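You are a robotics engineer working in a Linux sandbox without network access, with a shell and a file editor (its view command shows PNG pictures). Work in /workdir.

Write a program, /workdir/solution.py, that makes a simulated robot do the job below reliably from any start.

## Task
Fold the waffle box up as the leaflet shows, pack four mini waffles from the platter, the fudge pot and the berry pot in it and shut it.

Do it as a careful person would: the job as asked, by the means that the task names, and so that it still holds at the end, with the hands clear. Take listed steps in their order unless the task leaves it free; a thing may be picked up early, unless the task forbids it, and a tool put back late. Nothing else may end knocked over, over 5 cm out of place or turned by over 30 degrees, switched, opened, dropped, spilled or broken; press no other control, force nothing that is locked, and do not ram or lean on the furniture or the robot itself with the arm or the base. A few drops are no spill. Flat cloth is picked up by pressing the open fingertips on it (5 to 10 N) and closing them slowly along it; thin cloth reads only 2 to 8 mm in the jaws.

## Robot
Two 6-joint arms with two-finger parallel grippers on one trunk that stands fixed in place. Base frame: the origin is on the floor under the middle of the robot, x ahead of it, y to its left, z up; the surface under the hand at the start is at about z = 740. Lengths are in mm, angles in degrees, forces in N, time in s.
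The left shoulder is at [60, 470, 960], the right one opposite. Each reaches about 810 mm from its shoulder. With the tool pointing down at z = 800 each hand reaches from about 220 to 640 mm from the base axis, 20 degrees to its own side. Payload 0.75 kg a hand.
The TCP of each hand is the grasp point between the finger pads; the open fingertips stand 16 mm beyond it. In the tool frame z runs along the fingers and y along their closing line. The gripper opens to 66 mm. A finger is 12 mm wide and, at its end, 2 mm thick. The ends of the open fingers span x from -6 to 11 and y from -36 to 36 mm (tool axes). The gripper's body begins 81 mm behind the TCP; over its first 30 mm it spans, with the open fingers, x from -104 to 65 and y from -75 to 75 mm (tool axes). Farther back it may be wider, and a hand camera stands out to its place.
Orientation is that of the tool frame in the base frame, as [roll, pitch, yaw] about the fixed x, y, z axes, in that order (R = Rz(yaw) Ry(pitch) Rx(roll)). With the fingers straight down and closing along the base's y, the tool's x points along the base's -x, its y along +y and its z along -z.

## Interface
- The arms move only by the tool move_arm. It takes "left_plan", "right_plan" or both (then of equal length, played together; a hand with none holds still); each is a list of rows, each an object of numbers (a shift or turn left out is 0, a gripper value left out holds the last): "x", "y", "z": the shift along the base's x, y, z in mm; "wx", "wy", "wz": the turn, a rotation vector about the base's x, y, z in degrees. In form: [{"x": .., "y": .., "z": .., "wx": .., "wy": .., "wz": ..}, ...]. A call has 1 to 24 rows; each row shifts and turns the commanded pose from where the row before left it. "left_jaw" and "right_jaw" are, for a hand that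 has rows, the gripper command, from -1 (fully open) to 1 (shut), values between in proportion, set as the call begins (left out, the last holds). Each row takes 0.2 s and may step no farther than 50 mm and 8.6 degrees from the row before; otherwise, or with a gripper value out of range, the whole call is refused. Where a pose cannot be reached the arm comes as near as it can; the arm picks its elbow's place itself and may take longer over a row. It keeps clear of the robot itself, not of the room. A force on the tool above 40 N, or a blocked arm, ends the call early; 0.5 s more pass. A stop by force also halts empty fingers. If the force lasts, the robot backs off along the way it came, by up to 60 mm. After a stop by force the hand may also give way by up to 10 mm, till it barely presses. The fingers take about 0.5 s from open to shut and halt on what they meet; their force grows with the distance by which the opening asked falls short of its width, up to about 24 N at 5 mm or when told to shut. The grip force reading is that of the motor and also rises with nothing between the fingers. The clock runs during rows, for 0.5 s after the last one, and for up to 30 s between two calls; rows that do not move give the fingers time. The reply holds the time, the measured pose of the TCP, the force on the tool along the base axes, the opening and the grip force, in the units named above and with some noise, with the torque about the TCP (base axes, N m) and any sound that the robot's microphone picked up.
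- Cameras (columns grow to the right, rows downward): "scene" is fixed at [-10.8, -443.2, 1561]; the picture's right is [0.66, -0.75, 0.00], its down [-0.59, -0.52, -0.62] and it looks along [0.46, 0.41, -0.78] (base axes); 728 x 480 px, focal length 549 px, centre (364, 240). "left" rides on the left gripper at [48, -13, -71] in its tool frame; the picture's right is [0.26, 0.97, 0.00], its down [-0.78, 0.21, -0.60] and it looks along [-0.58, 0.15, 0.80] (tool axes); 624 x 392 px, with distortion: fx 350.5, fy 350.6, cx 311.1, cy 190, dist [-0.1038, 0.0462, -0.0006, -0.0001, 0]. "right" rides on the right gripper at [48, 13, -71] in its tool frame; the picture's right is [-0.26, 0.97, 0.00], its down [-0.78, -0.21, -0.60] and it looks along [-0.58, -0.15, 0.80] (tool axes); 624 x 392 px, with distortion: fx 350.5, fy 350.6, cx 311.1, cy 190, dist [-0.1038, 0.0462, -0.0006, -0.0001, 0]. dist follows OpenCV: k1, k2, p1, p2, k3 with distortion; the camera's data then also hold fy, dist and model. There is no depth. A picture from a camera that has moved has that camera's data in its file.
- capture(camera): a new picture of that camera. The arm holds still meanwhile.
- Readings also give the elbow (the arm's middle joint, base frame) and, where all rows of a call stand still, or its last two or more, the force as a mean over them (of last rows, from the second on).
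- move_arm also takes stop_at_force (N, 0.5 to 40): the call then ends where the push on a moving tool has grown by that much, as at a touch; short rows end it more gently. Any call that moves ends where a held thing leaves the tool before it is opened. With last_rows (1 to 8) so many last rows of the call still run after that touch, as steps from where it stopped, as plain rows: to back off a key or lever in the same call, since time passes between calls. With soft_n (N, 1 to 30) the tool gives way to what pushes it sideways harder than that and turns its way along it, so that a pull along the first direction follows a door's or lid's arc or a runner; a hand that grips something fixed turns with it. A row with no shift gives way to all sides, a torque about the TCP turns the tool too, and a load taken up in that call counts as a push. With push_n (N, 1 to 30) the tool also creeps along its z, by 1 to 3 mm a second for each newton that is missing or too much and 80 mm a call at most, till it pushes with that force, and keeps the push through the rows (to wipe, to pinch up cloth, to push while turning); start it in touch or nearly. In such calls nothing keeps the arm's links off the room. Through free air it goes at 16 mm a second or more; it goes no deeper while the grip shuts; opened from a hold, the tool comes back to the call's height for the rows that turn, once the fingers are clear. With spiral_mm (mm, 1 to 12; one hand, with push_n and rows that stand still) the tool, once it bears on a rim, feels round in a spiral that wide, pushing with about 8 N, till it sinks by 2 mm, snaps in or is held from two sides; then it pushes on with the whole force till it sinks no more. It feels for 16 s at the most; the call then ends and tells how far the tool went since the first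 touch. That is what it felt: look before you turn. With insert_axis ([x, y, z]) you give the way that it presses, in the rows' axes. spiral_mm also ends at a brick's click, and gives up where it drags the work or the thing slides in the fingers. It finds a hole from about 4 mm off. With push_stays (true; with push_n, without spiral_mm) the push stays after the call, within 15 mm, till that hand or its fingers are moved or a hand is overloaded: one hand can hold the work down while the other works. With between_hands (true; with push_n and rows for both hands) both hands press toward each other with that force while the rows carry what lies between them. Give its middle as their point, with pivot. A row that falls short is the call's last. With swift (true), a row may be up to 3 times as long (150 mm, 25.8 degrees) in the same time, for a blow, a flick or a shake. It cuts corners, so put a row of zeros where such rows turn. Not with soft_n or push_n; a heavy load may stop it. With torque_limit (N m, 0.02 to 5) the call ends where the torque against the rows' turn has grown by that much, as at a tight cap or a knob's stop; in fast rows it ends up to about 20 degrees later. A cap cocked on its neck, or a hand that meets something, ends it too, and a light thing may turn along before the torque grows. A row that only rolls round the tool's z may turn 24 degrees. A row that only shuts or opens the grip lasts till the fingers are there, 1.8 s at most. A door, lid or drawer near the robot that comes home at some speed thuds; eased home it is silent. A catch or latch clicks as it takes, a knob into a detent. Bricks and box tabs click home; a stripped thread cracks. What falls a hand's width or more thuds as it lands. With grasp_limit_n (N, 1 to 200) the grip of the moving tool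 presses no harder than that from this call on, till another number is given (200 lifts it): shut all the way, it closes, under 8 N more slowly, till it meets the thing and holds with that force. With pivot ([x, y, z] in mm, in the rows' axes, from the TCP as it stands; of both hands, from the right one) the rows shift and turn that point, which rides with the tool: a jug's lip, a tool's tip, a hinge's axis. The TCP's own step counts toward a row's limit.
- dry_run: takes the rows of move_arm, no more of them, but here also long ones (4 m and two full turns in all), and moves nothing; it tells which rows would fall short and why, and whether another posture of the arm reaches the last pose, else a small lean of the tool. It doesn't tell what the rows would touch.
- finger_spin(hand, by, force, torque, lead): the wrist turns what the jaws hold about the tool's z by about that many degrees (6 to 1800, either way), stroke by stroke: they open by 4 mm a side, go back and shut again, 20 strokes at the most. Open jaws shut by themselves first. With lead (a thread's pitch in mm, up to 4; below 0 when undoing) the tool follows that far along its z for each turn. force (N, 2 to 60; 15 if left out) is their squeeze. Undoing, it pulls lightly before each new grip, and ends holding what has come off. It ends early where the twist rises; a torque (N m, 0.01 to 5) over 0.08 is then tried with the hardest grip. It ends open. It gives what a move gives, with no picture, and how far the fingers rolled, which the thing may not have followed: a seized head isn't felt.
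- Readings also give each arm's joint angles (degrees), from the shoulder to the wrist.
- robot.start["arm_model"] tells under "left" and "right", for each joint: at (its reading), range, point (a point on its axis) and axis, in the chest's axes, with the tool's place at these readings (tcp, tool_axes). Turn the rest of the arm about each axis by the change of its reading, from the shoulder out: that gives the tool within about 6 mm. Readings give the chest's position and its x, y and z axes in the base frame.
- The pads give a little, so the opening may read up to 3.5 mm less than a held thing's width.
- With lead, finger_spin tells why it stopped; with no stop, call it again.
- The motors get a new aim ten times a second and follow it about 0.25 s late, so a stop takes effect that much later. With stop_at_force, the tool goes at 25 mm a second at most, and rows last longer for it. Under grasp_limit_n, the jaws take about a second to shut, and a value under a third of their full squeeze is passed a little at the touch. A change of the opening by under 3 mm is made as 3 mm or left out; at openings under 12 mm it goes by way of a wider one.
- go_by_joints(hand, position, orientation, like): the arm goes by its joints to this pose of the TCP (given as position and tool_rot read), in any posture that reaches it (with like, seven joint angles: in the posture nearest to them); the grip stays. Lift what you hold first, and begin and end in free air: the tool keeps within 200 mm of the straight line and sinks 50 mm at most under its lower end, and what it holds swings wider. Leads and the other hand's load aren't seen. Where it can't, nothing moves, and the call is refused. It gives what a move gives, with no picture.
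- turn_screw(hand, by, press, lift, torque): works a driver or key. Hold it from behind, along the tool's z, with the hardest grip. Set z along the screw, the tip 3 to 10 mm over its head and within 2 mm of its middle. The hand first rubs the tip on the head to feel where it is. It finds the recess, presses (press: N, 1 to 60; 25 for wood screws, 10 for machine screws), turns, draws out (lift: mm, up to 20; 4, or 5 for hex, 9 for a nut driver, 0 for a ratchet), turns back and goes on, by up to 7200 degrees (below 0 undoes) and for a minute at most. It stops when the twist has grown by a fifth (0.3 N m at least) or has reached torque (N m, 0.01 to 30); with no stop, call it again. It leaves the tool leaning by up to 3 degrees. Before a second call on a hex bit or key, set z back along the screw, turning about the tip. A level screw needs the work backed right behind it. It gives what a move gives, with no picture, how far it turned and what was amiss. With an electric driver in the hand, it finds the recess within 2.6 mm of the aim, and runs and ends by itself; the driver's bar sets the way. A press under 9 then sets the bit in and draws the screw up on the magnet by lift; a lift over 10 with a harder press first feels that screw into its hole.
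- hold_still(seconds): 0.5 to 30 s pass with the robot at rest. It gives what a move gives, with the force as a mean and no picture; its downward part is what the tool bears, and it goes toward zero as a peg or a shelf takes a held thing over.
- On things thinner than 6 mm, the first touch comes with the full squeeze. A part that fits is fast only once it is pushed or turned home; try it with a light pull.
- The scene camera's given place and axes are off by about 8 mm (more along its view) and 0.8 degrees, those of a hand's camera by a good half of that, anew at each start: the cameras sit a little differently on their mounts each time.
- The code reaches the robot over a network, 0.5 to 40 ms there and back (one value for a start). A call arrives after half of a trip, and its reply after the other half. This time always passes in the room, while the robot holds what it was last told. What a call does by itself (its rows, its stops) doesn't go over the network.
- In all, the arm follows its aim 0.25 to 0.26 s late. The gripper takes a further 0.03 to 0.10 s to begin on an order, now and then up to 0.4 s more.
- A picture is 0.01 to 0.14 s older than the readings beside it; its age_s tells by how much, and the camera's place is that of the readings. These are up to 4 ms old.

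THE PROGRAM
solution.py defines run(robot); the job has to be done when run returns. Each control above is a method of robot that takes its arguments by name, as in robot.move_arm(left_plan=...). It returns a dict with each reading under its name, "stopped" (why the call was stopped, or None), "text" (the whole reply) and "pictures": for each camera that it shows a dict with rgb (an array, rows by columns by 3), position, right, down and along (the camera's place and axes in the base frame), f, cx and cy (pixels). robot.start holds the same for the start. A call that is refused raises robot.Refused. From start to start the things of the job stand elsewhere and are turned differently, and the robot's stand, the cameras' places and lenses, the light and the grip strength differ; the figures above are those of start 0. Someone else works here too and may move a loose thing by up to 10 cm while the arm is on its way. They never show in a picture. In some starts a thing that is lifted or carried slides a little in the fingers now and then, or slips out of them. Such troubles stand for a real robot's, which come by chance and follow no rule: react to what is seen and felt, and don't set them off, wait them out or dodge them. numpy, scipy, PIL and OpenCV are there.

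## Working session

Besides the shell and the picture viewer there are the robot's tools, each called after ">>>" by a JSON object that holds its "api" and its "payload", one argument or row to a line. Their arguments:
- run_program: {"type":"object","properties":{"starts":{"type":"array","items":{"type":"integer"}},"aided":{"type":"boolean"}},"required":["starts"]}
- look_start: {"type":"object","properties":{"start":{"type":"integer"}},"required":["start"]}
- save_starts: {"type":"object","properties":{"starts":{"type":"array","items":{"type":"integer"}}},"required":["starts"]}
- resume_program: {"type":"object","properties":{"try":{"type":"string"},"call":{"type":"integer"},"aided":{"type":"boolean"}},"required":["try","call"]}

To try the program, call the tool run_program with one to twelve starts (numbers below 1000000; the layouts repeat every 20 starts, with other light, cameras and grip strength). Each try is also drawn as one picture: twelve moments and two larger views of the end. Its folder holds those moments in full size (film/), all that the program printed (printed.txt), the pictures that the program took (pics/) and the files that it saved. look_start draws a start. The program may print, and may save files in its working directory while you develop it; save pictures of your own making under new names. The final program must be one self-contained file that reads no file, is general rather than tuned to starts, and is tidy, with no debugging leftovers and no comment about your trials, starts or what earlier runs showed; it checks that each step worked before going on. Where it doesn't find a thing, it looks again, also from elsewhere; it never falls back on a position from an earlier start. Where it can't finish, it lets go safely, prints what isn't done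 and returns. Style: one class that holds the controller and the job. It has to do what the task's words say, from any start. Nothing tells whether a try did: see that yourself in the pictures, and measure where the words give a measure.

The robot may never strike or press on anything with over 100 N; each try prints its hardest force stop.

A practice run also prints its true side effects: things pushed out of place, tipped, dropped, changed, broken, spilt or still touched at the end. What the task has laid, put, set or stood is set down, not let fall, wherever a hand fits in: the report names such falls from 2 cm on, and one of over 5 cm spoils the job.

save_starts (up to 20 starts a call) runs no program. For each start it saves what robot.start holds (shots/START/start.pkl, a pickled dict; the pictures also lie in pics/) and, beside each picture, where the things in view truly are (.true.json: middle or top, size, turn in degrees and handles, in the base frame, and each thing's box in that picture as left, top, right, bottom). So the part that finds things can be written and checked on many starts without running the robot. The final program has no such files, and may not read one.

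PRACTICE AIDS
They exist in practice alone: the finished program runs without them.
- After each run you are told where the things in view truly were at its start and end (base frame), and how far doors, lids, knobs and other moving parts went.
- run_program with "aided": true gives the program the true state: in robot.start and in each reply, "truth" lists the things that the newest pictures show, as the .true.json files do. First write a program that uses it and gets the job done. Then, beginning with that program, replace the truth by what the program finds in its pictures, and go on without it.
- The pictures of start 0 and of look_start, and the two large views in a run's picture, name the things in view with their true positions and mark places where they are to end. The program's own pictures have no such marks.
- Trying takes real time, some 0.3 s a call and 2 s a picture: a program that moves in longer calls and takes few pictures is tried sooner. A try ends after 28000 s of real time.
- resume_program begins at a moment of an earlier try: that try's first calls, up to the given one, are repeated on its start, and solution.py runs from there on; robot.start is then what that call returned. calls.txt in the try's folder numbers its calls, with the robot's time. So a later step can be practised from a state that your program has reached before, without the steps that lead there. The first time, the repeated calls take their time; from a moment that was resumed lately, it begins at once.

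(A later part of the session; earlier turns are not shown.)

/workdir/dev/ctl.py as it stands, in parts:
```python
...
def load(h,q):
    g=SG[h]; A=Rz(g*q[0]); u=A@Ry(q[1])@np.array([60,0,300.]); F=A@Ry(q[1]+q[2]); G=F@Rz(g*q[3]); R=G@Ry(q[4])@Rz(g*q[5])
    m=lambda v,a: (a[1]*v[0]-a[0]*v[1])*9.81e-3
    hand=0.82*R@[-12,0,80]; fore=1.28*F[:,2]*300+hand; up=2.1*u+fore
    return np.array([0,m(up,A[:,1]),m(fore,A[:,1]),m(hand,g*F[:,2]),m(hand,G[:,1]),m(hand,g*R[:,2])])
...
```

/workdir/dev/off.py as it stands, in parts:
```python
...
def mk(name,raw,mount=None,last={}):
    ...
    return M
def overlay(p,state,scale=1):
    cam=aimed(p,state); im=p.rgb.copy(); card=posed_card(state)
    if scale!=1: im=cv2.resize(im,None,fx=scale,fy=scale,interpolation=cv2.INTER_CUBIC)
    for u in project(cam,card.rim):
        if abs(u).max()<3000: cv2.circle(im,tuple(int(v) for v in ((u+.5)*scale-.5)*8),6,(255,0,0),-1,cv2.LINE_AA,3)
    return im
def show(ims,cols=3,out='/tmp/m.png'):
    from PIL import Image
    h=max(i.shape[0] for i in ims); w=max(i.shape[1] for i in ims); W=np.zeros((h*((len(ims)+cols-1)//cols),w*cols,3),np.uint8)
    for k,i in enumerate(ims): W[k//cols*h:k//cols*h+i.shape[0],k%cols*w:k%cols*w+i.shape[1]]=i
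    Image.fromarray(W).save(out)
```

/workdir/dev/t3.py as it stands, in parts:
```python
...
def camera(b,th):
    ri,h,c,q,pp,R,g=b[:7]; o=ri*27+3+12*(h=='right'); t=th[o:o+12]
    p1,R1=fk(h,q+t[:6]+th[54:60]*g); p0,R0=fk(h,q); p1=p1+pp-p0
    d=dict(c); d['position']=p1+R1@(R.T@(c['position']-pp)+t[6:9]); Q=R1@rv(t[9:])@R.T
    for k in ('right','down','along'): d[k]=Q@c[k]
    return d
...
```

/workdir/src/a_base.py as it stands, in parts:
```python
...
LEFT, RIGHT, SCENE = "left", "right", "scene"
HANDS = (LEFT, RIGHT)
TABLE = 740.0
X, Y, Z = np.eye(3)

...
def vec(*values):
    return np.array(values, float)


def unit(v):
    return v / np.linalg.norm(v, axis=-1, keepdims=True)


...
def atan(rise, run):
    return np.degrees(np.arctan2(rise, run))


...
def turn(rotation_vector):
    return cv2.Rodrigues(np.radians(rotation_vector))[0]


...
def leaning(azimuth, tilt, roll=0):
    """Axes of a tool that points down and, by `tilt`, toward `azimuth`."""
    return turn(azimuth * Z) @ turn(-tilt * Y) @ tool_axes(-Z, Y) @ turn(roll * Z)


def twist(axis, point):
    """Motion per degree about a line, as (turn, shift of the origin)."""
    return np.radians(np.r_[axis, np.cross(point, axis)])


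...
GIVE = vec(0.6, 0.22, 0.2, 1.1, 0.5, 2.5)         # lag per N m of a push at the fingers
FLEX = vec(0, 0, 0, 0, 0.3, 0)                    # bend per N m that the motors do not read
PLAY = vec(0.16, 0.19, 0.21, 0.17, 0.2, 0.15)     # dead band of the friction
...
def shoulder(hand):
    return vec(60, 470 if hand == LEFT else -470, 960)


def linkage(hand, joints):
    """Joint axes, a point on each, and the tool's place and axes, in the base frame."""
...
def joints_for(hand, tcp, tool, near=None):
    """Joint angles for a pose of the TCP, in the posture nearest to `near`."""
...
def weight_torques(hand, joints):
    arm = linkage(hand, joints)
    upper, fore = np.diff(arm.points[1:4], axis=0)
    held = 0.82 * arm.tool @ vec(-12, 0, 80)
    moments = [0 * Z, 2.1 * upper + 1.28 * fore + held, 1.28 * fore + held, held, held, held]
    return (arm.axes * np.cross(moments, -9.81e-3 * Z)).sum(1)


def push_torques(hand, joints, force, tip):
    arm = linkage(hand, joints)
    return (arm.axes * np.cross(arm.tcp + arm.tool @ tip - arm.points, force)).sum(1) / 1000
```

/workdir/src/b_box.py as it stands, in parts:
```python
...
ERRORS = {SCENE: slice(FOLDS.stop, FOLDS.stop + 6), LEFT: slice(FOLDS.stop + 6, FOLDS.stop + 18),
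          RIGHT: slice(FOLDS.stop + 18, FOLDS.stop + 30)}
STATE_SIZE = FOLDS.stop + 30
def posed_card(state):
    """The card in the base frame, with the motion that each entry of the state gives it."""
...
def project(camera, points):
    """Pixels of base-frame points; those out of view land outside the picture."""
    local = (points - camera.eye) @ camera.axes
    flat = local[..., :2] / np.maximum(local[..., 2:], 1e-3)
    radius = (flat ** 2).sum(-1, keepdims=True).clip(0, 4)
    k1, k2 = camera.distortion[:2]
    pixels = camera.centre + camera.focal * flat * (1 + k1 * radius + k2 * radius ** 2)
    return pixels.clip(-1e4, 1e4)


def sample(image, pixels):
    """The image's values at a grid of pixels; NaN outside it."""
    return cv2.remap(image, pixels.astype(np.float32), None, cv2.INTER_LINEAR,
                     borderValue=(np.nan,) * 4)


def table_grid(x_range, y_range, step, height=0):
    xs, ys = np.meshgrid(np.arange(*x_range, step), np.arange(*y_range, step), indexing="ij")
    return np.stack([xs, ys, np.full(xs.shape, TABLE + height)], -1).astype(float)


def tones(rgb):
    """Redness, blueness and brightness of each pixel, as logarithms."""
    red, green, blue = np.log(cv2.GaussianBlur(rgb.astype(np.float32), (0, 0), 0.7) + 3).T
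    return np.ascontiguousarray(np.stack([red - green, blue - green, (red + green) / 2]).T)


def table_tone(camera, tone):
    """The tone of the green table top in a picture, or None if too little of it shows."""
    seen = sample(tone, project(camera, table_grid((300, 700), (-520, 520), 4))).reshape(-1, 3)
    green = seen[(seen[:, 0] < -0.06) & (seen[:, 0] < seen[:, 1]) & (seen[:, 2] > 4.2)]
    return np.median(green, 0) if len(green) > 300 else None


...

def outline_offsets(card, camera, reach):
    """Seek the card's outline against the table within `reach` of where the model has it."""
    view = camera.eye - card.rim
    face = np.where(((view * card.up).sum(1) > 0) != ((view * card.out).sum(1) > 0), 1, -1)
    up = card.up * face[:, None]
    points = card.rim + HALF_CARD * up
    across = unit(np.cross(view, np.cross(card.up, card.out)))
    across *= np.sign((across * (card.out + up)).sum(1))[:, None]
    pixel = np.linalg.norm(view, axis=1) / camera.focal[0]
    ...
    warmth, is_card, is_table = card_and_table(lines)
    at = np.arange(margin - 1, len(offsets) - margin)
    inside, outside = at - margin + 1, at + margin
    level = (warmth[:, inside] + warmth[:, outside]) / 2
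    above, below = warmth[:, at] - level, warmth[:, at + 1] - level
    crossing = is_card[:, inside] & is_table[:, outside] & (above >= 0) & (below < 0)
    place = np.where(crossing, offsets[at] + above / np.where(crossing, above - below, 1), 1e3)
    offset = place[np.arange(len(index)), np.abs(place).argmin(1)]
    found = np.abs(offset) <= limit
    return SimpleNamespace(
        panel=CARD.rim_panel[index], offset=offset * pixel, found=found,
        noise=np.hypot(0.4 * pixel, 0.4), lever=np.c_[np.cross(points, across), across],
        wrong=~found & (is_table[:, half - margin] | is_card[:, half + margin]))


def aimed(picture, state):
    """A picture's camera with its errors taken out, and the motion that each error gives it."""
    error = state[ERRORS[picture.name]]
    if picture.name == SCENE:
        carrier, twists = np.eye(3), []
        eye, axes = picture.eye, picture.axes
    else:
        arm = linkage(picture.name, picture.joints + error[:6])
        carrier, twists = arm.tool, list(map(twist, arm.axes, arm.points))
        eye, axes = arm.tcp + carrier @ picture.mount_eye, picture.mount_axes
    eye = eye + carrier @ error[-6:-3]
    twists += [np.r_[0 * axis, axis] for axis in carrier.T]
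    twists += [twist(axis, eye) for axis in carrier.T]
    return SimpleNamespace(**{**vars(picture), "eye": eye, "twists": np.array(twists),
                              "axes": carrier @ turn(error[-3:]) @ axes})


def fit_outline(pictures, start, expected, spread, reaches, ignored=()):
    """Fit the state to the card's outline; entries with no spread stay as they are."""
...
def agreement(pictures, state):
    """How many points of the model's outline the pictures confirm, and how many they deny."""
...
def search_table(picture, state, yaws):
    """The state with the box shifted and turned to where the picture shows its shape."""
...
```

```bash
cd /workdir; python3 - <<'E'
import re
s=open('src/b_box.py').read()
old=s[s.index('def table_tone('):s.index('def outline_offsets(')]
new='''def palette(camera, tone):
    """The green table's tone and how much warmer the card is, or None if too little shows."""
    seen = sample(tone, project(camera, table_grid((300, 700), (-520, 520), 4))).reshape(-1, 3)
    green = seen[(seen[:, 0] < -0.06) & (seen[:, 0] < seen[:, 1]) & (seen[:, 2] > 4.2)]
    if len(green) < 300:
        return None
    table = np.median(green, 0)
    warmth = (seen - table) @ (X - Y)
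    card = warmth[(warmth > 0.3) & (warmth < 0.75)]
    return table, np.median(card) if len(card) > 300 else 0.44


def card_and_table(tone):
    """Warmth (0 on the table, 1 on the card), and which tones are card and which table."""
    red, blue, bright = np.moveaxis(tone, -1, 0)
    warmth = red - blue
    return (warmth, (warmth > 0.62) & (warmth < 2.2) & (bright > -1.1),
            (warmth < 0.28) & (red < 0.24) & (bright > -0.75))


'''
s=s.replace(old,new)
s=s.replace('''    found = np.abs(offset) <= limit
    return SimpleNamespace(''','''    found = np.abs(offset) <= limit
    ray = points - camera.eye
    over_table = camera.eye[0] + ray[:, 0] * (TABLE - camera.eye[2]) / ray[:, 2] > TABLE_EDGE
    return SimpleNamespace(''')
s=s.replace("wrong=~found & (is_table[:, half - margin] | is_card[:, half + margin]))","wrong=~found & (is_table[:, half - margin] | is_card[:, half + margin] & over_table))")
s=s.replace('''        carrier, twists = np.eye(3), []
        eye, axes = picture.eye, picture.axes
    else:
        arm = linkage(picture.name, picture.joints + error[:6])
        carrier, twists = arm.tool, list(map(twist, arm.axes, arm.points))
        eye, axes = arm.tcp + carrier @ picture.mount_eye, picture.mount_axes
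''','''        carrier, twists, eye, axes = np.eye(3), [], picture.eye, picture.axes
    else:
        read = linkage(picture.name, picture.joints)
        arm = linkage(picture.name, true_joints(picture.name, picture.joints, error[:6]))
        carrier, twists = arm.tool, list(map(twist, arm.axes, arm.points))
        eye = arm.tcp + carrier @ read.tool.T @ (picture.eye - read.tcp)
        axes = read.tool.T @ picture.axes
''')
open('src/b_box.py','w').write(s)
s=open('src/a_base.py').read()
s=s.replace("TABLE = 740.0\n","TABLE = 740.0        # height of the table top\nTABLE_EDGE = 290.0   # from this x on there is table under the work\n")
s=s.replace('''def push_torques(''','''def true_joints(hand, read, offsets):
    return read + offsets + FLEX * weight_torques(hand, read)


def push_torques(''')
open('src/a_base.py','w').write(s)
s=open('dev/off.py').read()
old=s[s.index('def mk('):s.index('def overlay(')]
new='''def mk(name,raw,joints=None,last={}):
    p=SimpleNamespace(name=name,eye=vec(*raw['position']),axes=Rotation.from_matrix(np.column_stack([raw[k] for k in ('right','down','along')])).as_matrix(),focal=vec(raw['f'],raw.get('fy',raw['f'])),centre=vec(raw['cx'],raw['cy']),distortion=vec(*raw.get('dist',(0,0))),joints=joints,rgb=raw['rgb'])
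    t=tones(raw['rgb']); g=palette(p,t)
    if g is not None: last[name]=g
    table,warm=last[name]; p.tone=((t-table)/vec(warm,warm,1)).astype(np.float32); p.warm=warm
    return p
'''
open('dev/off.py','w').write(s.replace(old,new))
E
cd dev; cat > u4.py <<'E'
from off import *
sp=np.zeros(STATE_SIZE); sp[:3]=30,30,10; sp[ERRORS[SCENE]]=8,8,12,.8,.8,.8
for h in HANDS: sp[ERRORS[h]]=[2,1,1,3,1.5,3]+[4]*3+[.5]*3
def calib(P):
    s=np.zeros(STATE_SIZE); s[:3]=430,50,0; s=search_table(P[0],s,np.arange(-45,46,5)); k=sp.copy(); k[ERRORS[LEFT]]=k[ERRORS[RIGHT]]=0
    s=fit_outline(P[:1],s,s,k,(15,10,6,4)); e=s.copy(); e[ERRORS[SCENE]]=0
    return fit_outline(P,s,e,sp,(40,30,22,15,10,6,4,3,2,2))
W={LEFT:[((300,145,745),leaning(0,0,90)),((480,145,745),leaning(0,0,90)),((400,300,880),leaning(-90,60,90))],RIGHT:[((350,-60,745),leaning(0,0,0)),((330,-140,745),leaning(90,45,-90)),((560,-280,760),leaning(0,15,0))]}
def tips(s,ref):
    out=[]
    for h in HANDS:
        for p,R in W[h]:
            q=joints_for(h,vec(*p),R); a=linkage(h,q-s[ERRORS[h]][:6]+ref[ERRORS[h]][:6])
            inbox=lambda p,s:turn(-s[2]*Z)@(p-[*s[:2],0]); out.append(np.linalg.norm(inbox(a.tcp,ref)-inbox(vec(*p),s)))
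    return np.array(out)
if __name__=='__main__':
  rng=np.random.default_rng(0)
  for run in ('006_start0','006_start3'):
    L=pickle.load(open(f'/workdir/runs/{run}/log.pkl','rb'))
    P=[mk(c,raw,None if c=='scene' else np.delete(r[c+'_joint angles'],2)) for c,raw,r,T in L]
    print(np.array([p.warm for p in P]))
    use=[P[0]]+P[1:27]+P[30:56]; t=time.time(); ref=calib(use); print(run,time.time()-t,ref[:3],ref[ERRORS[SCENE]],'\n',ref[ERRORS[LEFT]],'\n',ref[ERRORS[RIGHT]],agreement(use,ref))
    for n in (4,4,4,6,6,6,8,8):
        sub=[P[0]]+[P[i] for i in 1+rng.choice(26,n,False)]+[P[i] for i in 30+rng.choice(26,n,False)]; s=calib(sub); print(n,tips(s,ref),s[:3]-ref[:3],np.round(agreement(sub,s)))
E
python3 u4.py
```

```text
[0.45 0.47 0.45 0.46 0.44 0.46 0.44 0.44 0.45 0.44 0.45 0.47 0.45 0.45 0.43 0.43 0.44 0.43 0.45 0.45 0.45 0.42 0.46 0.44 0.43 0.43 0.44 0.44 0.44 0.44 0.44 0.45 0.49 0.46 0.5  0.5  0.48 0.47 0.5
 0.46 0.45 0.47 0.49 0.46 0.46 0.49 0.48 0.44 0.49 0.48 0.44 0.45 0.49 0.49 0.44 0.43 0.44 0.43 0.44]
006_start0 3.284073829650879 [480.63  56.55   1.05] [10.47  5.46 -5.46  0.18  0.15 -0.33] 
 [-1.7   0.24 -0.05  3.72 -0.34 -1.21  1.75 -0.17 -5.69 -0.14 -0.02  0.11] 
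 [-0.73 -0.45  0.08  2.39 -0.61 -0.07  2.52  0.41 -4.7   0.   -0.38  0.08] (np.float64(7343.259107732235), np.float64(884.3704461338833))
4 [4.27 4.17 5.29 2.66 4.04 3.48] [ 2.2  -0.41 -0.76] [1480.   85.]
4 [3.53 2.24 3.62 5.14 5.06 5.55] [ 0.01  0.49 -0.27] [1445.  123.]
4 [5.22 5.64 7.98 3.28 4.54 4.18] [ 0.76  2.04 -0.72] [1485.  120.]
6 [3.74 4.37 4.15 1.73 2.19 2.26] [-0.92  0.86 -0.37] [2000.  173.]
6 [4.93 6.23 5.65 2.26 2.8  2.9 ] [-0.48 -0.36 -0.55] [2042.  166.]
6 [0.79 0.44 1.13 2.84 3.57 4.84] [-1.79 -0.88 -0.39] [2004.  153.]
8 [0.73 0.93 1.14 1.15 1.14 1.44] [ 0.53 -0.31  0.04] [2501.  230.]
8 [1.7  1.97 1.79 0.81 0.67 0.56] [-0.67  1.67  0.11] [2723.  244.]
[0.44 0.42 0.4  0.41 0.41 0.39 0.39 0.4  0.39 0.4  0.4  0.4  0.39 0.39 0.39 0.39 0.38 0.39 0.39 0.39 0.38 0.41 0.39 0.39 0.4  0.38 0.39 0.39 0.4  0.39 0.36 0.39 0.41 0.38 0.4  0.44 0.42 0.41 0.41
 0.43 0.4  0.4  0.41 0.43 0.41 0.4  0.42 0.42 0.4  0.41 0.41 0.38 0.38 0.43 0.42 0.39 0.39 0.39 0.38]
006_start3 3.858428716659546 [472.95  55.27 -14.11] [ 0.37  0.37 -3.3   0.25  0.32 -0.31] 
 [-0.5   0.05  0.08  0.69 -0.05 -3.   -2.58  4.1  -1.44 -0.35 -0.17  0.15] 
 [-0.97 -0.21  0.01  2.85  0.27 -2.23 -1.4   1.38  1.33  0.31 -0.4  -0.06] (np.float64(7792.310193396841), np.float64(699.84490330158))
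4 [0.43 0.5  0.48 0.44 0.49 0.29] [ 0.01  0.24 -0.03] [1351.   97.]
4 [0.61 0.69 0.69 0.32 0.6  0.1 ] [-0.17 -0.14  0.04] [1447.  115.]
4 [0.63 0.75 0.91 0.98 1.17 0.99] [-0.11  0.99  0.  ] [1361.   63.]
6 [0.44 0.33 0.36 0.96 0.9  1.33] [0.65 0.46 0.03] [2343.  210.]
6 [0.39 0.54 1.12 0.47 0.7  0.87] [-0.24  0.81 -0.03] [2091.  162.]
6 [1.09 0.42 0.31 1.58 1.32 2.2 ] [-2.06 -1.    0.02] [2217.  141.]
8 [0.86 1.02 1.06 0.34 0.4  0.5 ] [ 0.02  0.16 -0.07] [2710.  212.]
8 [1.3  1.63 1.48 0.56 1.04 0.73] [0.44 1.02 0.04] [2593.  215.]
```

```bash
cd /workdir/dev; cat > u5.py <<'E'
from u4 import *
def marks(p,s,reach=3):
    cam=aimed(p,s); card=posed_card(s); e=outline_offsets(card,cam,reach); im=p.rgb.copy()
    if e is None: return im
    for u,f,w,o in zip(project(cam,e.points),e.found,e.wrong,e.offset):
        col=(255,0,0) if w else (0,0,0) if not f else (0,0,255) if abs(o)<.5 else (255,255,0) if o>0 else (255,0,255)
        cv2.circle(im,tuple(int(v) for v in u*8),14,col,-1,cv2.LINE_AA,3)
    return im
if __name__=='__main__':
  for run in ('006_start0',):
    L=pickle.load(open(f'/workdir/runs/{run}/log.pkl','rb'))
    P=[mk(c,raw,None if c=='scene' else np.delete(r[c+'_joint angles'],2)) for c,raw,r,T in L]
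    use=[P[0]]+P[1:27]+P[30:56]; ref=calib(use); card=posed_card(ref)
    for p in use[::3]:
        e=outline_offsets(card,aimed(p,ref),3); o=e.offset[e.found]; print(p.name,len(o),e.wrong.sum(),'%.2f %.2f'%(np.median(o),np.median(abs(o))),end=' | ')
    show([marks(p,ref) for p in use[3:40:7]],3)
E
sed -i 's/panel=CARD.rim_panel\[index\], offset/points=points, panel=CARD.rim_panel[index], offset/' ../src/b_box.py; python3 u5.py
```

```text
scene 286 2 -0.02 0.13 | left 148 4 0.36 0.53 | left 177 1 -0.37 0.55 | left 123 9 -0.31 0.57 | left 149 42 0.24 0.42 | left 136 22 0.23 0.37 | left 161 5 -0.17 0.59 | left 130 11 0.20 0.29 | left 158 11 0.05 0.28 | right 158 1 -0.10 0.21 | right 150 9 -0.30 0.45 | right 151 3 0.35 0.45 | right 151 7 0.28 0.30 | right 122 6 0.49 0.61 | right 117 7 0.29 0.49 | right 101 11 0.39 0.43 | right 241 7 -0.07 0.48 | right 133 6 0.27 0.49 | 
```

View /tmp/m.png

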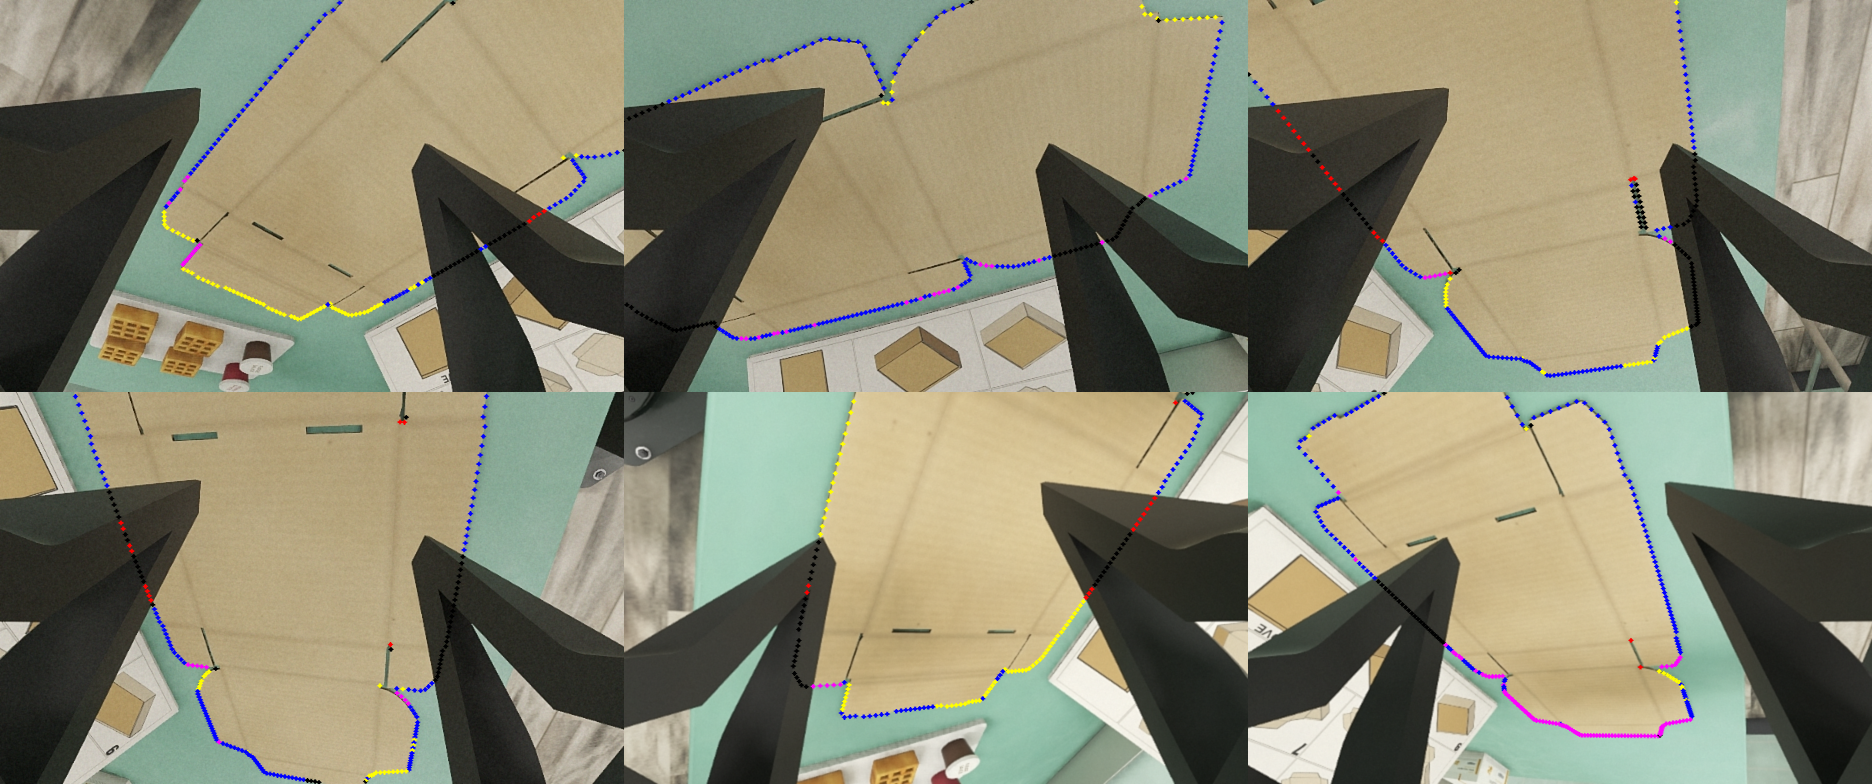

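```bash
cd /workdir; python3 - <<'E'
s=open('src/b_box.py').read()
old=s[s.index('    radius = (flat'):s.index('def sample(')]
new='''    radius = (flat ** 2).sum(-1, keepdims=True).clip(0, 2)
    k1, k2, p1, p2, k3 = camera.distortion
    gain = 1 + radius * (k1 + radius * (k2 + radius * k3)) + 2 * flat @ [[p2], [p1]]
    return (camera.centre + camera.focal * (flat * gain + radius * [p2, p1])).clip(-1e4, 1e4)


'''
s=s.replace(old,new)
s=s.replace('''def palette(''','''def hide_fingers(picture, gap):
    """Blank out the fingers in a hand camera's picture: they mirror the colours around them."""
    arm = linkage(picture.name, picture.joints)
    for side in (-1, 1):
        corners = [(x, side * (gap / 2 + y), z) for xs, ys, z in FINGER for x in xs for y in ys]
        pixels = project(picture, arm.tcp + corners @ arm.tool.T).astype(np.int32)
        cv2.fillConvexPoly(picture.tone, cv2.convexHull(pixels), (np.nan,) * 3)


def palette(''')
open('src/b_box.py','w').write(s)
s=open('src/a_base.py').read()
s=s.replace('''LEVER = ''','''FINGER = [((-3.5, 10), (-1.5, 3), 17.5), ((-28, 26), (0, 33), -40)]  # x, y spans at two z
LEVER = ''')
open('src/a_base.py','w').write(s)
s=open('dev/off.py').read()
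s=s.replace("raw.get('dist',(0,0))","raw.get('dist',(0,)*5)").replace("joints=None,last","joints=None,gap=66,last").replace("    t=tones(raw['rgb']); g=","    t=p.tone=tones(raw['rgb'])\n    if name!='scene': hide_fingers(p,gap)\n    g=")
open('dev/off.py','w').write(s)
E
cd dev; cat > u6.py <<'E'
from u5 import *
L=pickle.load(open(f'/workdir/runs/006_start0/log.pkl','rb'))
ims=[]
for i in (3,27,28,29,35,57):
    c,raw,r,T=L[i]; p=mk(c,raw,np.delete(r[c+'_joint angles'],2),r[c+'_finger_gap']); im=p.rgb.copy(); im[np.isnan(p.tone[...,0]),2]=160; ims.append(im)
show(ims)
from scipy.optimize import least_squares
import off
for run in ('006_start0','006_start3'):
    L=pickle.load(open(f'/workdir/runs/{run}/log.pkl','rb'))
    P=[mk(c,raw,None if c=='scene' else np.delete(r[c+'_joint angles'],2)) for c,raw,r,T in L]
    use=[P[0]]+P[1:27]+P[30:56]; ref=calib(use); card=posed_card(ref); print(ref[:3],agreement(use,ref))
    rows=[];off_=[];pid=[]
    for k,p in enumerate(use[1:]):
        cam=aimed(p,ref); e=outline_offsets(card,cam,3); u=e.found&(abs(e.offset)<2.5); lv=e.lever[u]; row=np.zeros((u.sum(),STATE_SIZE+6+6+6+4))
        row[:,:3]=lv@card.twists[:3].T; J=-lv@cam.twists.T; row[:,ERRORS[p.name]]=J; n=STATE_SIZE
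        row[:,n:n+6]=J[:,:6]*weight_torques(p.name,p.joints)
        row[:,n+6:n+12]=J[:,:6]*np.radians(p.joints-[30,20,80,0,80,0])
        if k not in (0,26): row[:,n+12:n+18]=J[:,:6]*np.sign(p.joints-use[k].joints)
        px=np.linalg.norm(e.points[u]-cam.eye,axis=1)/350
        row[:,n+18]=px; row[:,n+19]=1; row[:,n+20]=lv[:,5]; row[:,n+21]=((e.points[u]-[*ref[:2],740])*lv[:,3:]).sum(1)/1000
        rows.append(row); off_.append(e.offset[u])
    A=np.vstack(rows); b=np.hstack(off_)
    for name,ex in dict(none=[0]*22,flex=[1]*6+[0]*16,gain=[0]*6+[1]*6+[0]*10,back=[0]*12+[1]*6+[0]*4,bias=[0]*18+[1,1,0,0],z=[0]*20+[1,0],scale=[0]*21+[1],flexbias=[1]*6+[0]*12+[1,1,0,0],all=[1]*22).items():
        sg=np.r_[sp,np.array(ex)*3.]; f=sg>0; x=np.zeros(f.sum())
        for it in range(6):
            w=1/(.3**2+(b-A[:,f]@x)**2); x=np.linalg.solve(A[:,f].T*w@A[:,f]+np.diag(sg[f]**-2.),A[:,f].T*w@b)
        print(name,'%.3f'%np.median(abs(b-A[:,f]@x)),x[:3],x[27+6:])
E
python3 u6.py
```

```text
[480.69  56.44   1.03] (np.float64(6163.223331186422), np.float64(367.88833440678883))
none 0.376 [ 0.24 -0.5   0.06] []
flex 0.325 [-2.52 -0.76 -0.09] [ 0.    0.04 -0.04  0.03 -0.54 -0.48]
gain 0.333 [-2.56 -0.79 -0.08] [ 0.11  0.3   0.08 -0.11  0.15 -0.  ]
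back 0.361 [-0.25 -0.68 -0.01] [-0.02  0.02  0.02 -0.03  0.02 -0.04]
bias 0.363 [ 0.09 -0.5   0.03] [-0.69  0.5 ]
z 0.355 [-0.19 -0.54  0.02] [-3.42]
scale 0.378 [ 0.03 -0.09  0.05] [-2.96]
flexbias 0.311 [-2.61 -0.86 -0.1 ] [ 0.    0.03 -0.01  0.04 -0.52 -0.58 -0.45  0.23]
all 0.298 [-3.14 -0.5  -0.1 ] [ 0.    0.06 -0.11 -0.26 -0.57 -0.99 -0.05 -0.31 -0.2  -0.06 -0.08  0.02 -0.01  0.    0.01 -0.01  0.   -0.   -0.37  0.29  1.54 -4.77]
[472.98  55.16 -14.13] (np.float64(6511.269481833074), np.float64(213.8652590834636))
none 0.287 [ 0.03 -0.08 -0.01] []
flex 0.197 [-1.25 -0.36 -0.04] [ 0.    0.01  0.   -0.05 -0.53 -0.5 ]
gain 0.201 [-1.06 -0.39 -0.03] [ 0.01  0.16  0.1  -0.02  0.22 -0.01]
back 0.227 [-0.19  0.13 -0.  ] [-0.01  0.01  0.   -0.02  0.03  0.  ]
bias 0.272 [-0.13 -0.03 -0.01] [-0.17 -0.04]
z 0.264 [ 0.08 -0.02 -0.02] [-2.82]
scale 0.290 [ 0.1  -0.12 -0.  ] [0.6]
flexbias 0.186 [-1.54 -0.16 -0.04] [ 0.    0.01  0.02 -0.03 -0.53 -0.17  0.04 -0.34]
all 0.169 [-1.97 -0.21 -0.02] [ 0.   -0.   -0.1  -0.16 -0.38 -0.15  0.01  0.08 -0.11  0.04  0.03 -0.    0.    0.   -0.   -0.01  0.01  0.01  0.09 -0.45  1.95  1.74]
```

View /tmp/m.png

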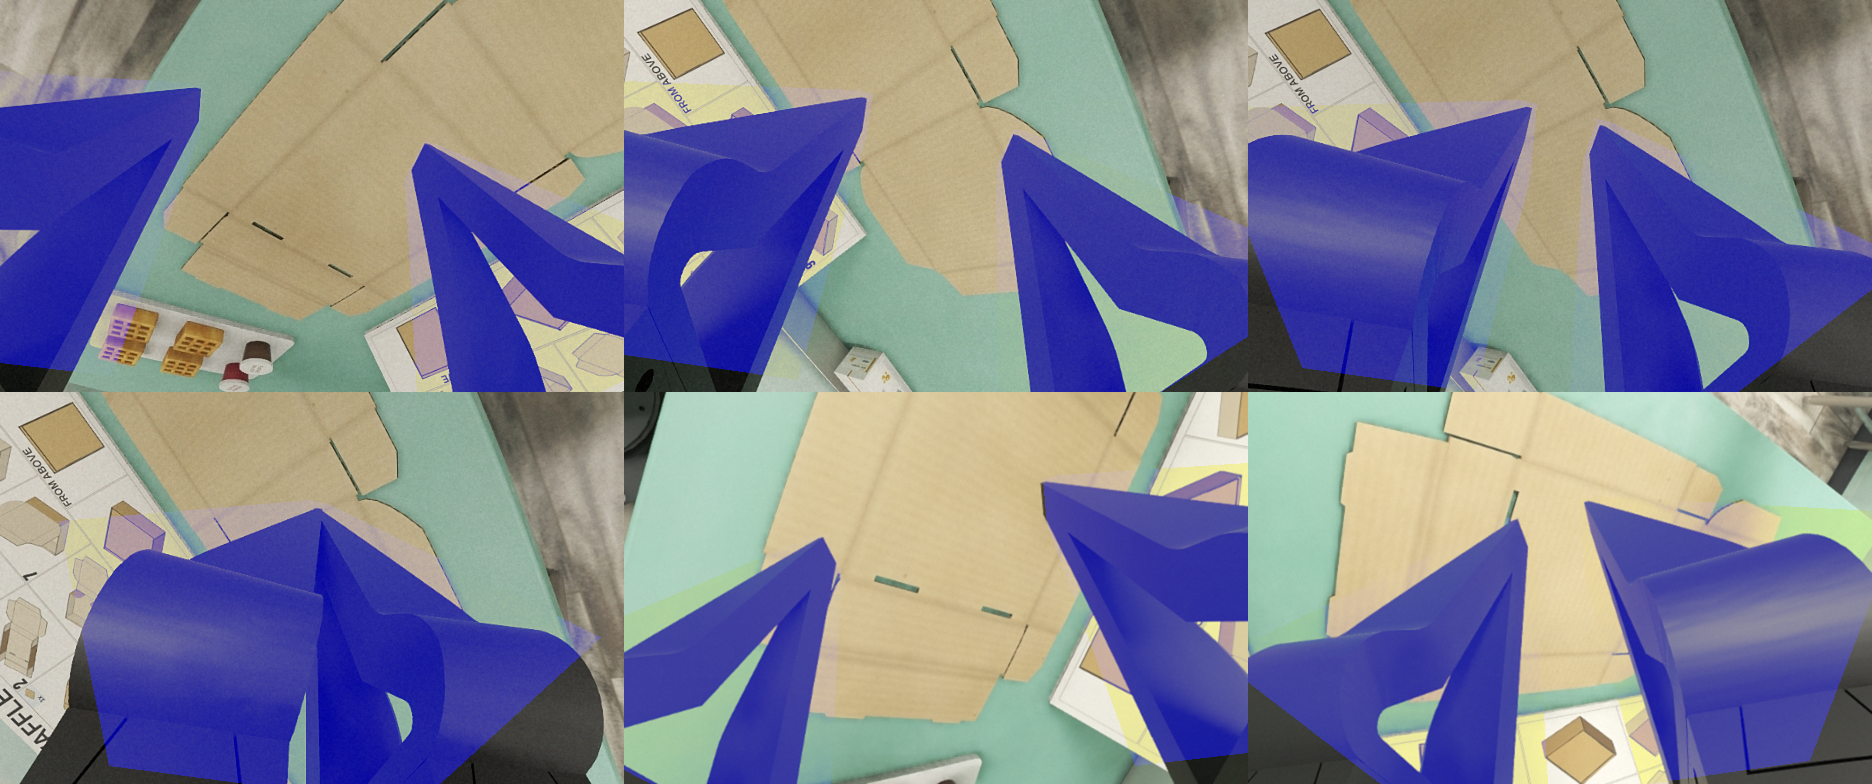

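```bash
cd /workdir/dev; grep -n -A6 "def grav" t2.py; sed -i 's/FLEX = vec(0, 0, 0, 0, 0.3, 0)  /FLEX = vec(0, 0, 0, 0, -0.23, 0)/' ../src/a_base.py; cat > u7.py <<'E'
from u5 import *
for run in ('006_start0','006_start3'):
    L=pickle.load(open(f'/workdir/runs/{run}/log.pkl','rb'))
    P=[mk(c,raw,None if c=='scene' else np.delete(r[c+'_joint angles'],2)) for c,raw,r,T in L]
    use=[P[0]]+P[1:27]+P[30:56]; ref=calib(use); card=posed_card(ref); print(ref[:3],agreement(use,ref),ref[ERRORS[LEFT]],ref[ERRORS[RIGHT]])
    X_=[];res=[];seg={}
    for k,p in enumerate(use[1:]):
        cam=aimed(p,ref); e=outline_offsets(card,cam,3); u=e.found&(abs(e.offset)<2.5); A=-e.lever[u]@cam.twists[:6].T; b=e.offset[u]; x=np.zeros(6)
        for it in range(5):
            w=1/(.2**2+(b-A@x)**2); x=np.linalg.solve(A.T*w@A+np.eye(6)/.15**2,A.T*w@b)
        X_.append(x); res.append(np.median(abs(b-A@x)))
        for pt,pa,r,lv in zip(e.points[u],e.panel[u],b-A@x,e.lever[u]):
            o=turn(-ref[2]*Z)@lv[3:]; seg.setdefault((CARD.names[pa],int(np.round(atan(o[1],o[0])/90))%4,bool(pt[2]>741.5)),[]).append(r)
    X_=np.array(X_); np.set_printoptions(precision=3); print(np.median(res),X_.std(0)); print(X_[:12]); np.set_printoptions(precision=2)
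    print({k:round(float(np.median(v)),2) for k,v in sorted(seg.items()) if len(v)>60})
E
python3 u7.py
```

```text
11:def grav(h,q):
12-    pts,ax,p,R=chain(h,q); S,e,w=pts[0],pts[2],pts[3]
13-    ms=[(0.8,S+(e-S)*0.7,1),(0.32,e+(w-e)*0.35,2),(0.41,e+(w-e)*0.85,3),(0.12,w+R[:,2]*45,4),(0.7,w+R@[-12,0,85],5)]
14-    return np.array([sum(np.cross(c-pts[j],[0,0,-9.81e-3*m])@ax[j] for m,c,k in ms if k>=j) for j in range(6)])
15-for run in out:
16-  L=pickle.load(open(f'/workdir/runs/{run}/log.pkl','rb'))
17-  for h in HANDS:
[479.56  56.13   0.95] (np.float64(6256.427488313857), np.float64(335.7862558430723)) [-1.61  0.22  0.03  3.74 -0.31 -1.25  1.8  -0.03 -6.03 -0.11 -0.    0.07] [-0.7  -0.42  0.18  2.41 -0.57  0.07  2.79  0.71 -5.55 -0.01 -0.4   0.06]
0.11049466764825372 [0.158 0.097 0.165 0.214 0.186 0.249]
[[ 0.116  0.051  0.111 -0.172 -0.164  0.238]
 [ 0.356 -0.085  0.139 -0.163 -0.278  0.456]
 [ 0.251 -0.002  0.273 -0.398 -0.275  0.374]
 [ 0.031  0.048  0.067 -0.162 -0.133  0.171]
 [ 0.173  0.026  0.118 -0.197 -0.18   0.331]
 [ 0.096 -0.219  0.266 -0.084  0.03   0.1  ]
 [-0.102 -0.133  0.231  0.094 -0.23  -0.192]
 [ 0.191 -0.123  0.217 -0.221 -0.221  0.324]
 [-0.086  0.01   0.08   0.142 -0.187 -0.217]
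 [ 0.006 -0.073  0.219 -0.128 -0.313 -0.004]
 [-0.01   0.019  0.08  -0.08  -0.151  0.049]
 [ 0.249 -0.121  0.205 -0.081 -0.278  0.247]]
{('far back ear', 0, True): 0.01, ('far back ear', 1, True): -0.06, ('far front ear', 0, True): -0.01, ('far front ear', 3, True): 0.03, ('far side', 0, True): 0.03, ('far wing', 0, True): -0.02, ('far wing', 1, True): 0.18, ('flap', 0, True): 0.02, ('flap', 1, True): -0.05, ('inner wall', 0, True): -0.12, ('inner wall', 2, False): -0.0, ('inner wall', 2, True): -0.02, ('inner wall', 3, False): 0.04, ('inner wall', 3, True): 0.03, ('near back ear', 1, True): -0.01, ('near back ear', 2, False): -0.03, ('near back ear', 2, True): 0.03, ('near front ear', 2, False): -0.04, ('near front ear', 3, True): 0.02, ('near side', 2, False): 0.0, ('near side', 2, True): -0.02, ('near wing', 1, True): 0.1, ('near wing', 2, False): -0.01, ('near wing', 2, True): -0.02}
[472.14  54.89 -14.16] (np.float64(6593.408437527506), np.float64(179.2957812362481)) [-0.42  0.04  0.17  0.69 -0.07 -2.98 -2.45  4.15 -1.79 -0.34 -0.16  0.15] [-0.95 -0.13  0.03  2.88  0.34 -2.19 -0.95  1.63  0.45  0.31 -0.44 -0.05]
0.08343539630533495 [0.062 0.063 0.11  0.086 0.086 0.124]
[[ 0.083  0.001  0.072 -0.094 -0.116  0.163]
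 [ 0.164 -0.029 -0.009 -0.136  0.014  0.272]
 [ 0.089  0.062  0.081 -0.123 -0.131  0.151]
 [ 0.093  0.01   0.048 -0.102 -0.087  0.232]
 [ 0.004 -0.108  0.214 -0.036 -0.098 -0.039]
 [-0.034 -0.094  0.103  0.038 -0.101 -0.055]
 [ 0.159  0.018  0.052 -0.159 -0.102  0.298]
 [-0.04   0.002 -0.008  0.095 -0.01  -0.08 ]
 [ 0.039 -0.032  0.13  -0.054 -0.171  0.047]
 [-0.051  0.019 -0.021 -0.01   0.016  0.017]
 [ 0.085  0.008  0.    -0.029 -0.067  0.151]
 [ 0.004 -0.127  0.273 -0.044 -0.171 -0.029]]
{('far back ear', 0, True): -0.03, ('far back ear', 1, True): -0.07, ('far front ear', 0, True): -0.03, ('far front ear', 3, True): -0.01, ('far side', 0, True): -0.0, ('far wing', 0, True): -0.01, ('far wing', 1, True): 0.19, ('flap', 0, True): -0.0, ('flap', 1, True): -0.04, ('flap', 2, True): -0.06, ('inner wall', 0, True): -0.06, ('inner wall', 2, False): -0.17, ('inner wall', 3, False): 0.03, ('inner wall', 3, True): 0.03, ('near back ear', 1, True): 0.03, ('near back ear', 2, False): -0.04, ('near back ear', 2, True): 0.05, ('near front ear', 2, False): -0.06, ('near front ear', 2, True): -0.02, ('near side', 2, False): -0.0, ('near side', 2, True): -0.0, ('near wing', 1, True): 0.17, ('near wing', 2, False): -0.03, ('near wing', 2, True): -0.01}
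```

```bash
cd /workdir/dev; head -12 t2.py; ls /tmp/*.pkl; timeout 500 python3 t3.py 2>&1 | head -20
```

```text
import sys; sys.path.insert(0,'/workdir/dev')
from fit import *
from scipy.optimize import least_squares
np.set_printoptions(precision=2)
out=pickle.load(open('/tmp/fits.pkl','rb'))
def chain(h,q):
    g=SG[h]; S=np.array([60,-470*g,960.]); A=Rz(g*q[0]); e=S+A@Ry(q[1])@np.array([60,0,300.])
    F=A@Ry(q[1]+q[2]); w=e+F[:,2]*300; G=F@Rz(g*q[3]); R=G@Ry(q[4])@Rz(g*q[5])
    pts=[S,S,e,w,w,w]; ax=[g*np.array([0,0,1.]),A[:,1],A[:,1],g*F[:,2],G[:,1],g*R[:,2]]
    return pts,ax,w+R[:,2]*199.7,R
def grav(h,q):
    pts,ax,p,R=chain(h,q); S,e,w=pts[0],pts[2],pts[3]
/tmp/fits.pkl
/tmp/th.pkl
Traceback (most recent call last):
  File "/workdir/dev/t3.py", line 14, in <module>
    blocks.append((ri,h,c,q,pp,R,grav(h,q),p,uv,nn,idx,N0[idx]@Rz(yaw).T))
                                                       ~~^^^^^
IndexError: index 368 is out of bounds for axis 0 with size 368
```

```bash
cd /workdir/dev; cat > u8.py <<'E'
from u5 import *
for run in ('006_start0','006_start3'):
    L=pickle.load(open(f'/workdir/runs/{run}/log.pkl','rb'))
    P=[mk(c,raw,None if c=='scene' else np.delete(r[c+'_joint angles'],2)) for c,raw,r,T in L]
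    use=[P[0]]+P[1:27]+P[30:56]; ref=calib(use); card=posed_card(ref); print(ref[:3])
    for h,ps in ((LEFT,P[1:27]),(RIGHT,P[30:56])):
      rows=[];off_=[]
      for k,p in enumerate(ps):
        cam=aimed(p,ref); e=outline_offsets(card,cam,3); u=e.found&(abs(e.offset)<2.5); lv=e.lever[u]; J=-lv@cam.twists.T; arm=linkage(h,p.joints)
        base=np.array([np.r_[0*X,a] for a in (X,Y,Z)]+[twist(a,shoulder(h)) for a in (X,Y)])
        links=np.array([np.r_[0*X,unit(d)] for d in np.diff(arm.points[1:4],axis=0)])
        side=np.array([twist(np.cross(arm.axes[i],arm.axes[j]) if j else unit(arm.points[2]-arm.points[1]),arm.points[i]) for i,j in ((1,0),(3,2),(4,3),(5,4))])
        rows.append(np.c_[J,J[:,1:6]*weight_torques(h,p.joints)[1:],-lv@base.T,-lv@links.T,-lv@side.T,J[:,:6]*np.sin(np.radians(p.joints)),J[:,:6]*np.cos(np.radians(p.joints))]); off_.append(e.offset[u])
      A=np.vstack(rows); b=np.hstack(off_); N=dict(flex=5,base=5,links=2,side=4,harm=12)
      for name in ('','flex','base','links','side','harm','flex base','flex base links','flex base links side harm'):
        sg=np.r_[[3]*12,np.hstack([[3.*(k in name)]*n for k,n in N.items()])]; f=sg>0; x=np.zeros(f.sum())
        for it in range(6):
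            w=1/(.2**2+(b-A[:,f]@x)**2); x=np.linalg.solve(A[:,f].T*w@A[:,f]+np.diag(sg[f]**-2.),A[:,f].T*w@b)
        print(h,name,'%.3f'%np.median(abs(b-A[:,f]@x)),x[12:] if len(x)<26 else '')
E
python3 u8.py
```

```text
[479.56  56.13   0.95]
left  0.396 []
left flex 0.329 [ 0.03  0.05 -0.45  0.25 -1.06]
left base 0.161 [-0.17  2.31 -0.87 -0.26 -0.92]
left links 0.368 [ 0.08 -0.62]
left side 0.373 [-0.05 -0.04  0.03 -0.06]
left harm 0.266 [-0.25 -0.23  0.41  0.18 -0.47  0.01 -0.66 -0.7   0.01  0.69 -0.23 -0.09]
left flex base 0.157 [-0.01  0.04 -0.07  0.12 -0.53 -0.48  2.54 -0.17 -0.23 -0.86]
left flex base links 0.152 [-0.01 -0.01 -0.18  0.2  -0.69  0.56  1.81 -0.49 -0.15 -0.8  -1.04 -0.99]
left flex base links side harm 0.132 
right  0.366 []
right flex 0.334 [ 0.03 -0.11  0.17 -0.07  1.09]
right base 0.146 [ 1.11 -1.68  0.03  0.2   0.48]
right links 0.366 [-0.81 -0.33]
right side 0.255 [-0.08  0.41  0.32  0.21]
right harm 0.285 [ 0.11  0.5   0.04 -0.15 -0.21  0.06  0.23  0.38 -0.14  0.   -0.25  0.08]
right flex base 0.139 [ 0.    0.03  0.05  0.02  1.09  1.15 -1.48 -0.14  0.24  0.45]
right flex base links 0.137 [ 0.    0.02  0.02  0.01  0.99  1.67 -1.   -0.43  0.2   0.48 -0.32 -0.39]
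right flex base links side harm 0.132 
[472.14  54.89 -14.16]
left  0.210 []
left flex 0.201 [ 0.   -0.01 -0.09  0.03 -1.03]
left base 0.139 [-0.57  0.48 -1.32 -0.07 -0.35]
left links 0.209 [-0.16 -0.13]
left side 0.181 [ 0.03 -0.08 -0.03 -0.05]
left harm 0.178 [-0.38  0.13 -0.33  0.06  0.52 -0.05 -0.44  0.43  0.07  0.28  0.41 -0.03]
left flex base 0.136 [-0.01  0.01 -0.01  0.1  -0.2  -0.81  0.71 -0.7  -0.07 -0.35]
left flex base links 0.133 [-0.02 -0.02 -0.11  0.15 -0.29 -0.06  0.24 -0.61 -0.03 -0.3  -0.81 -0.94]
left flex base links side harm 0.123 
right  0.234 []
right flex 0.206 [ 0.02 -0.03  0.    0.13 -0.08]
right base 0.183 [ 0.56 -2.37 -0.63  0.24 -0.36]
right links 0.209 [ 0.46 -0.54]
right side 0.216 [-0.08  0.08  0.12  0.1 ]
right harm 0.202 [-0.14  0.07 -0.01  0.04  0.03  0.03 -0.15 -0.11 -0.02  0.24  0.03 -0.01]
right flex base 0.167 [-0.01  0.01  0.21  0.27  0.25  0.07 -2.91  1.03  0.38 -0.46]
right flex base links 0.164 [-0.02  0.01  0.14  0.22  0.29  0.2  -2.71  0.58  0.35 -0.43  0.21 -0.41]
right flex base links side harm 0.150 
```

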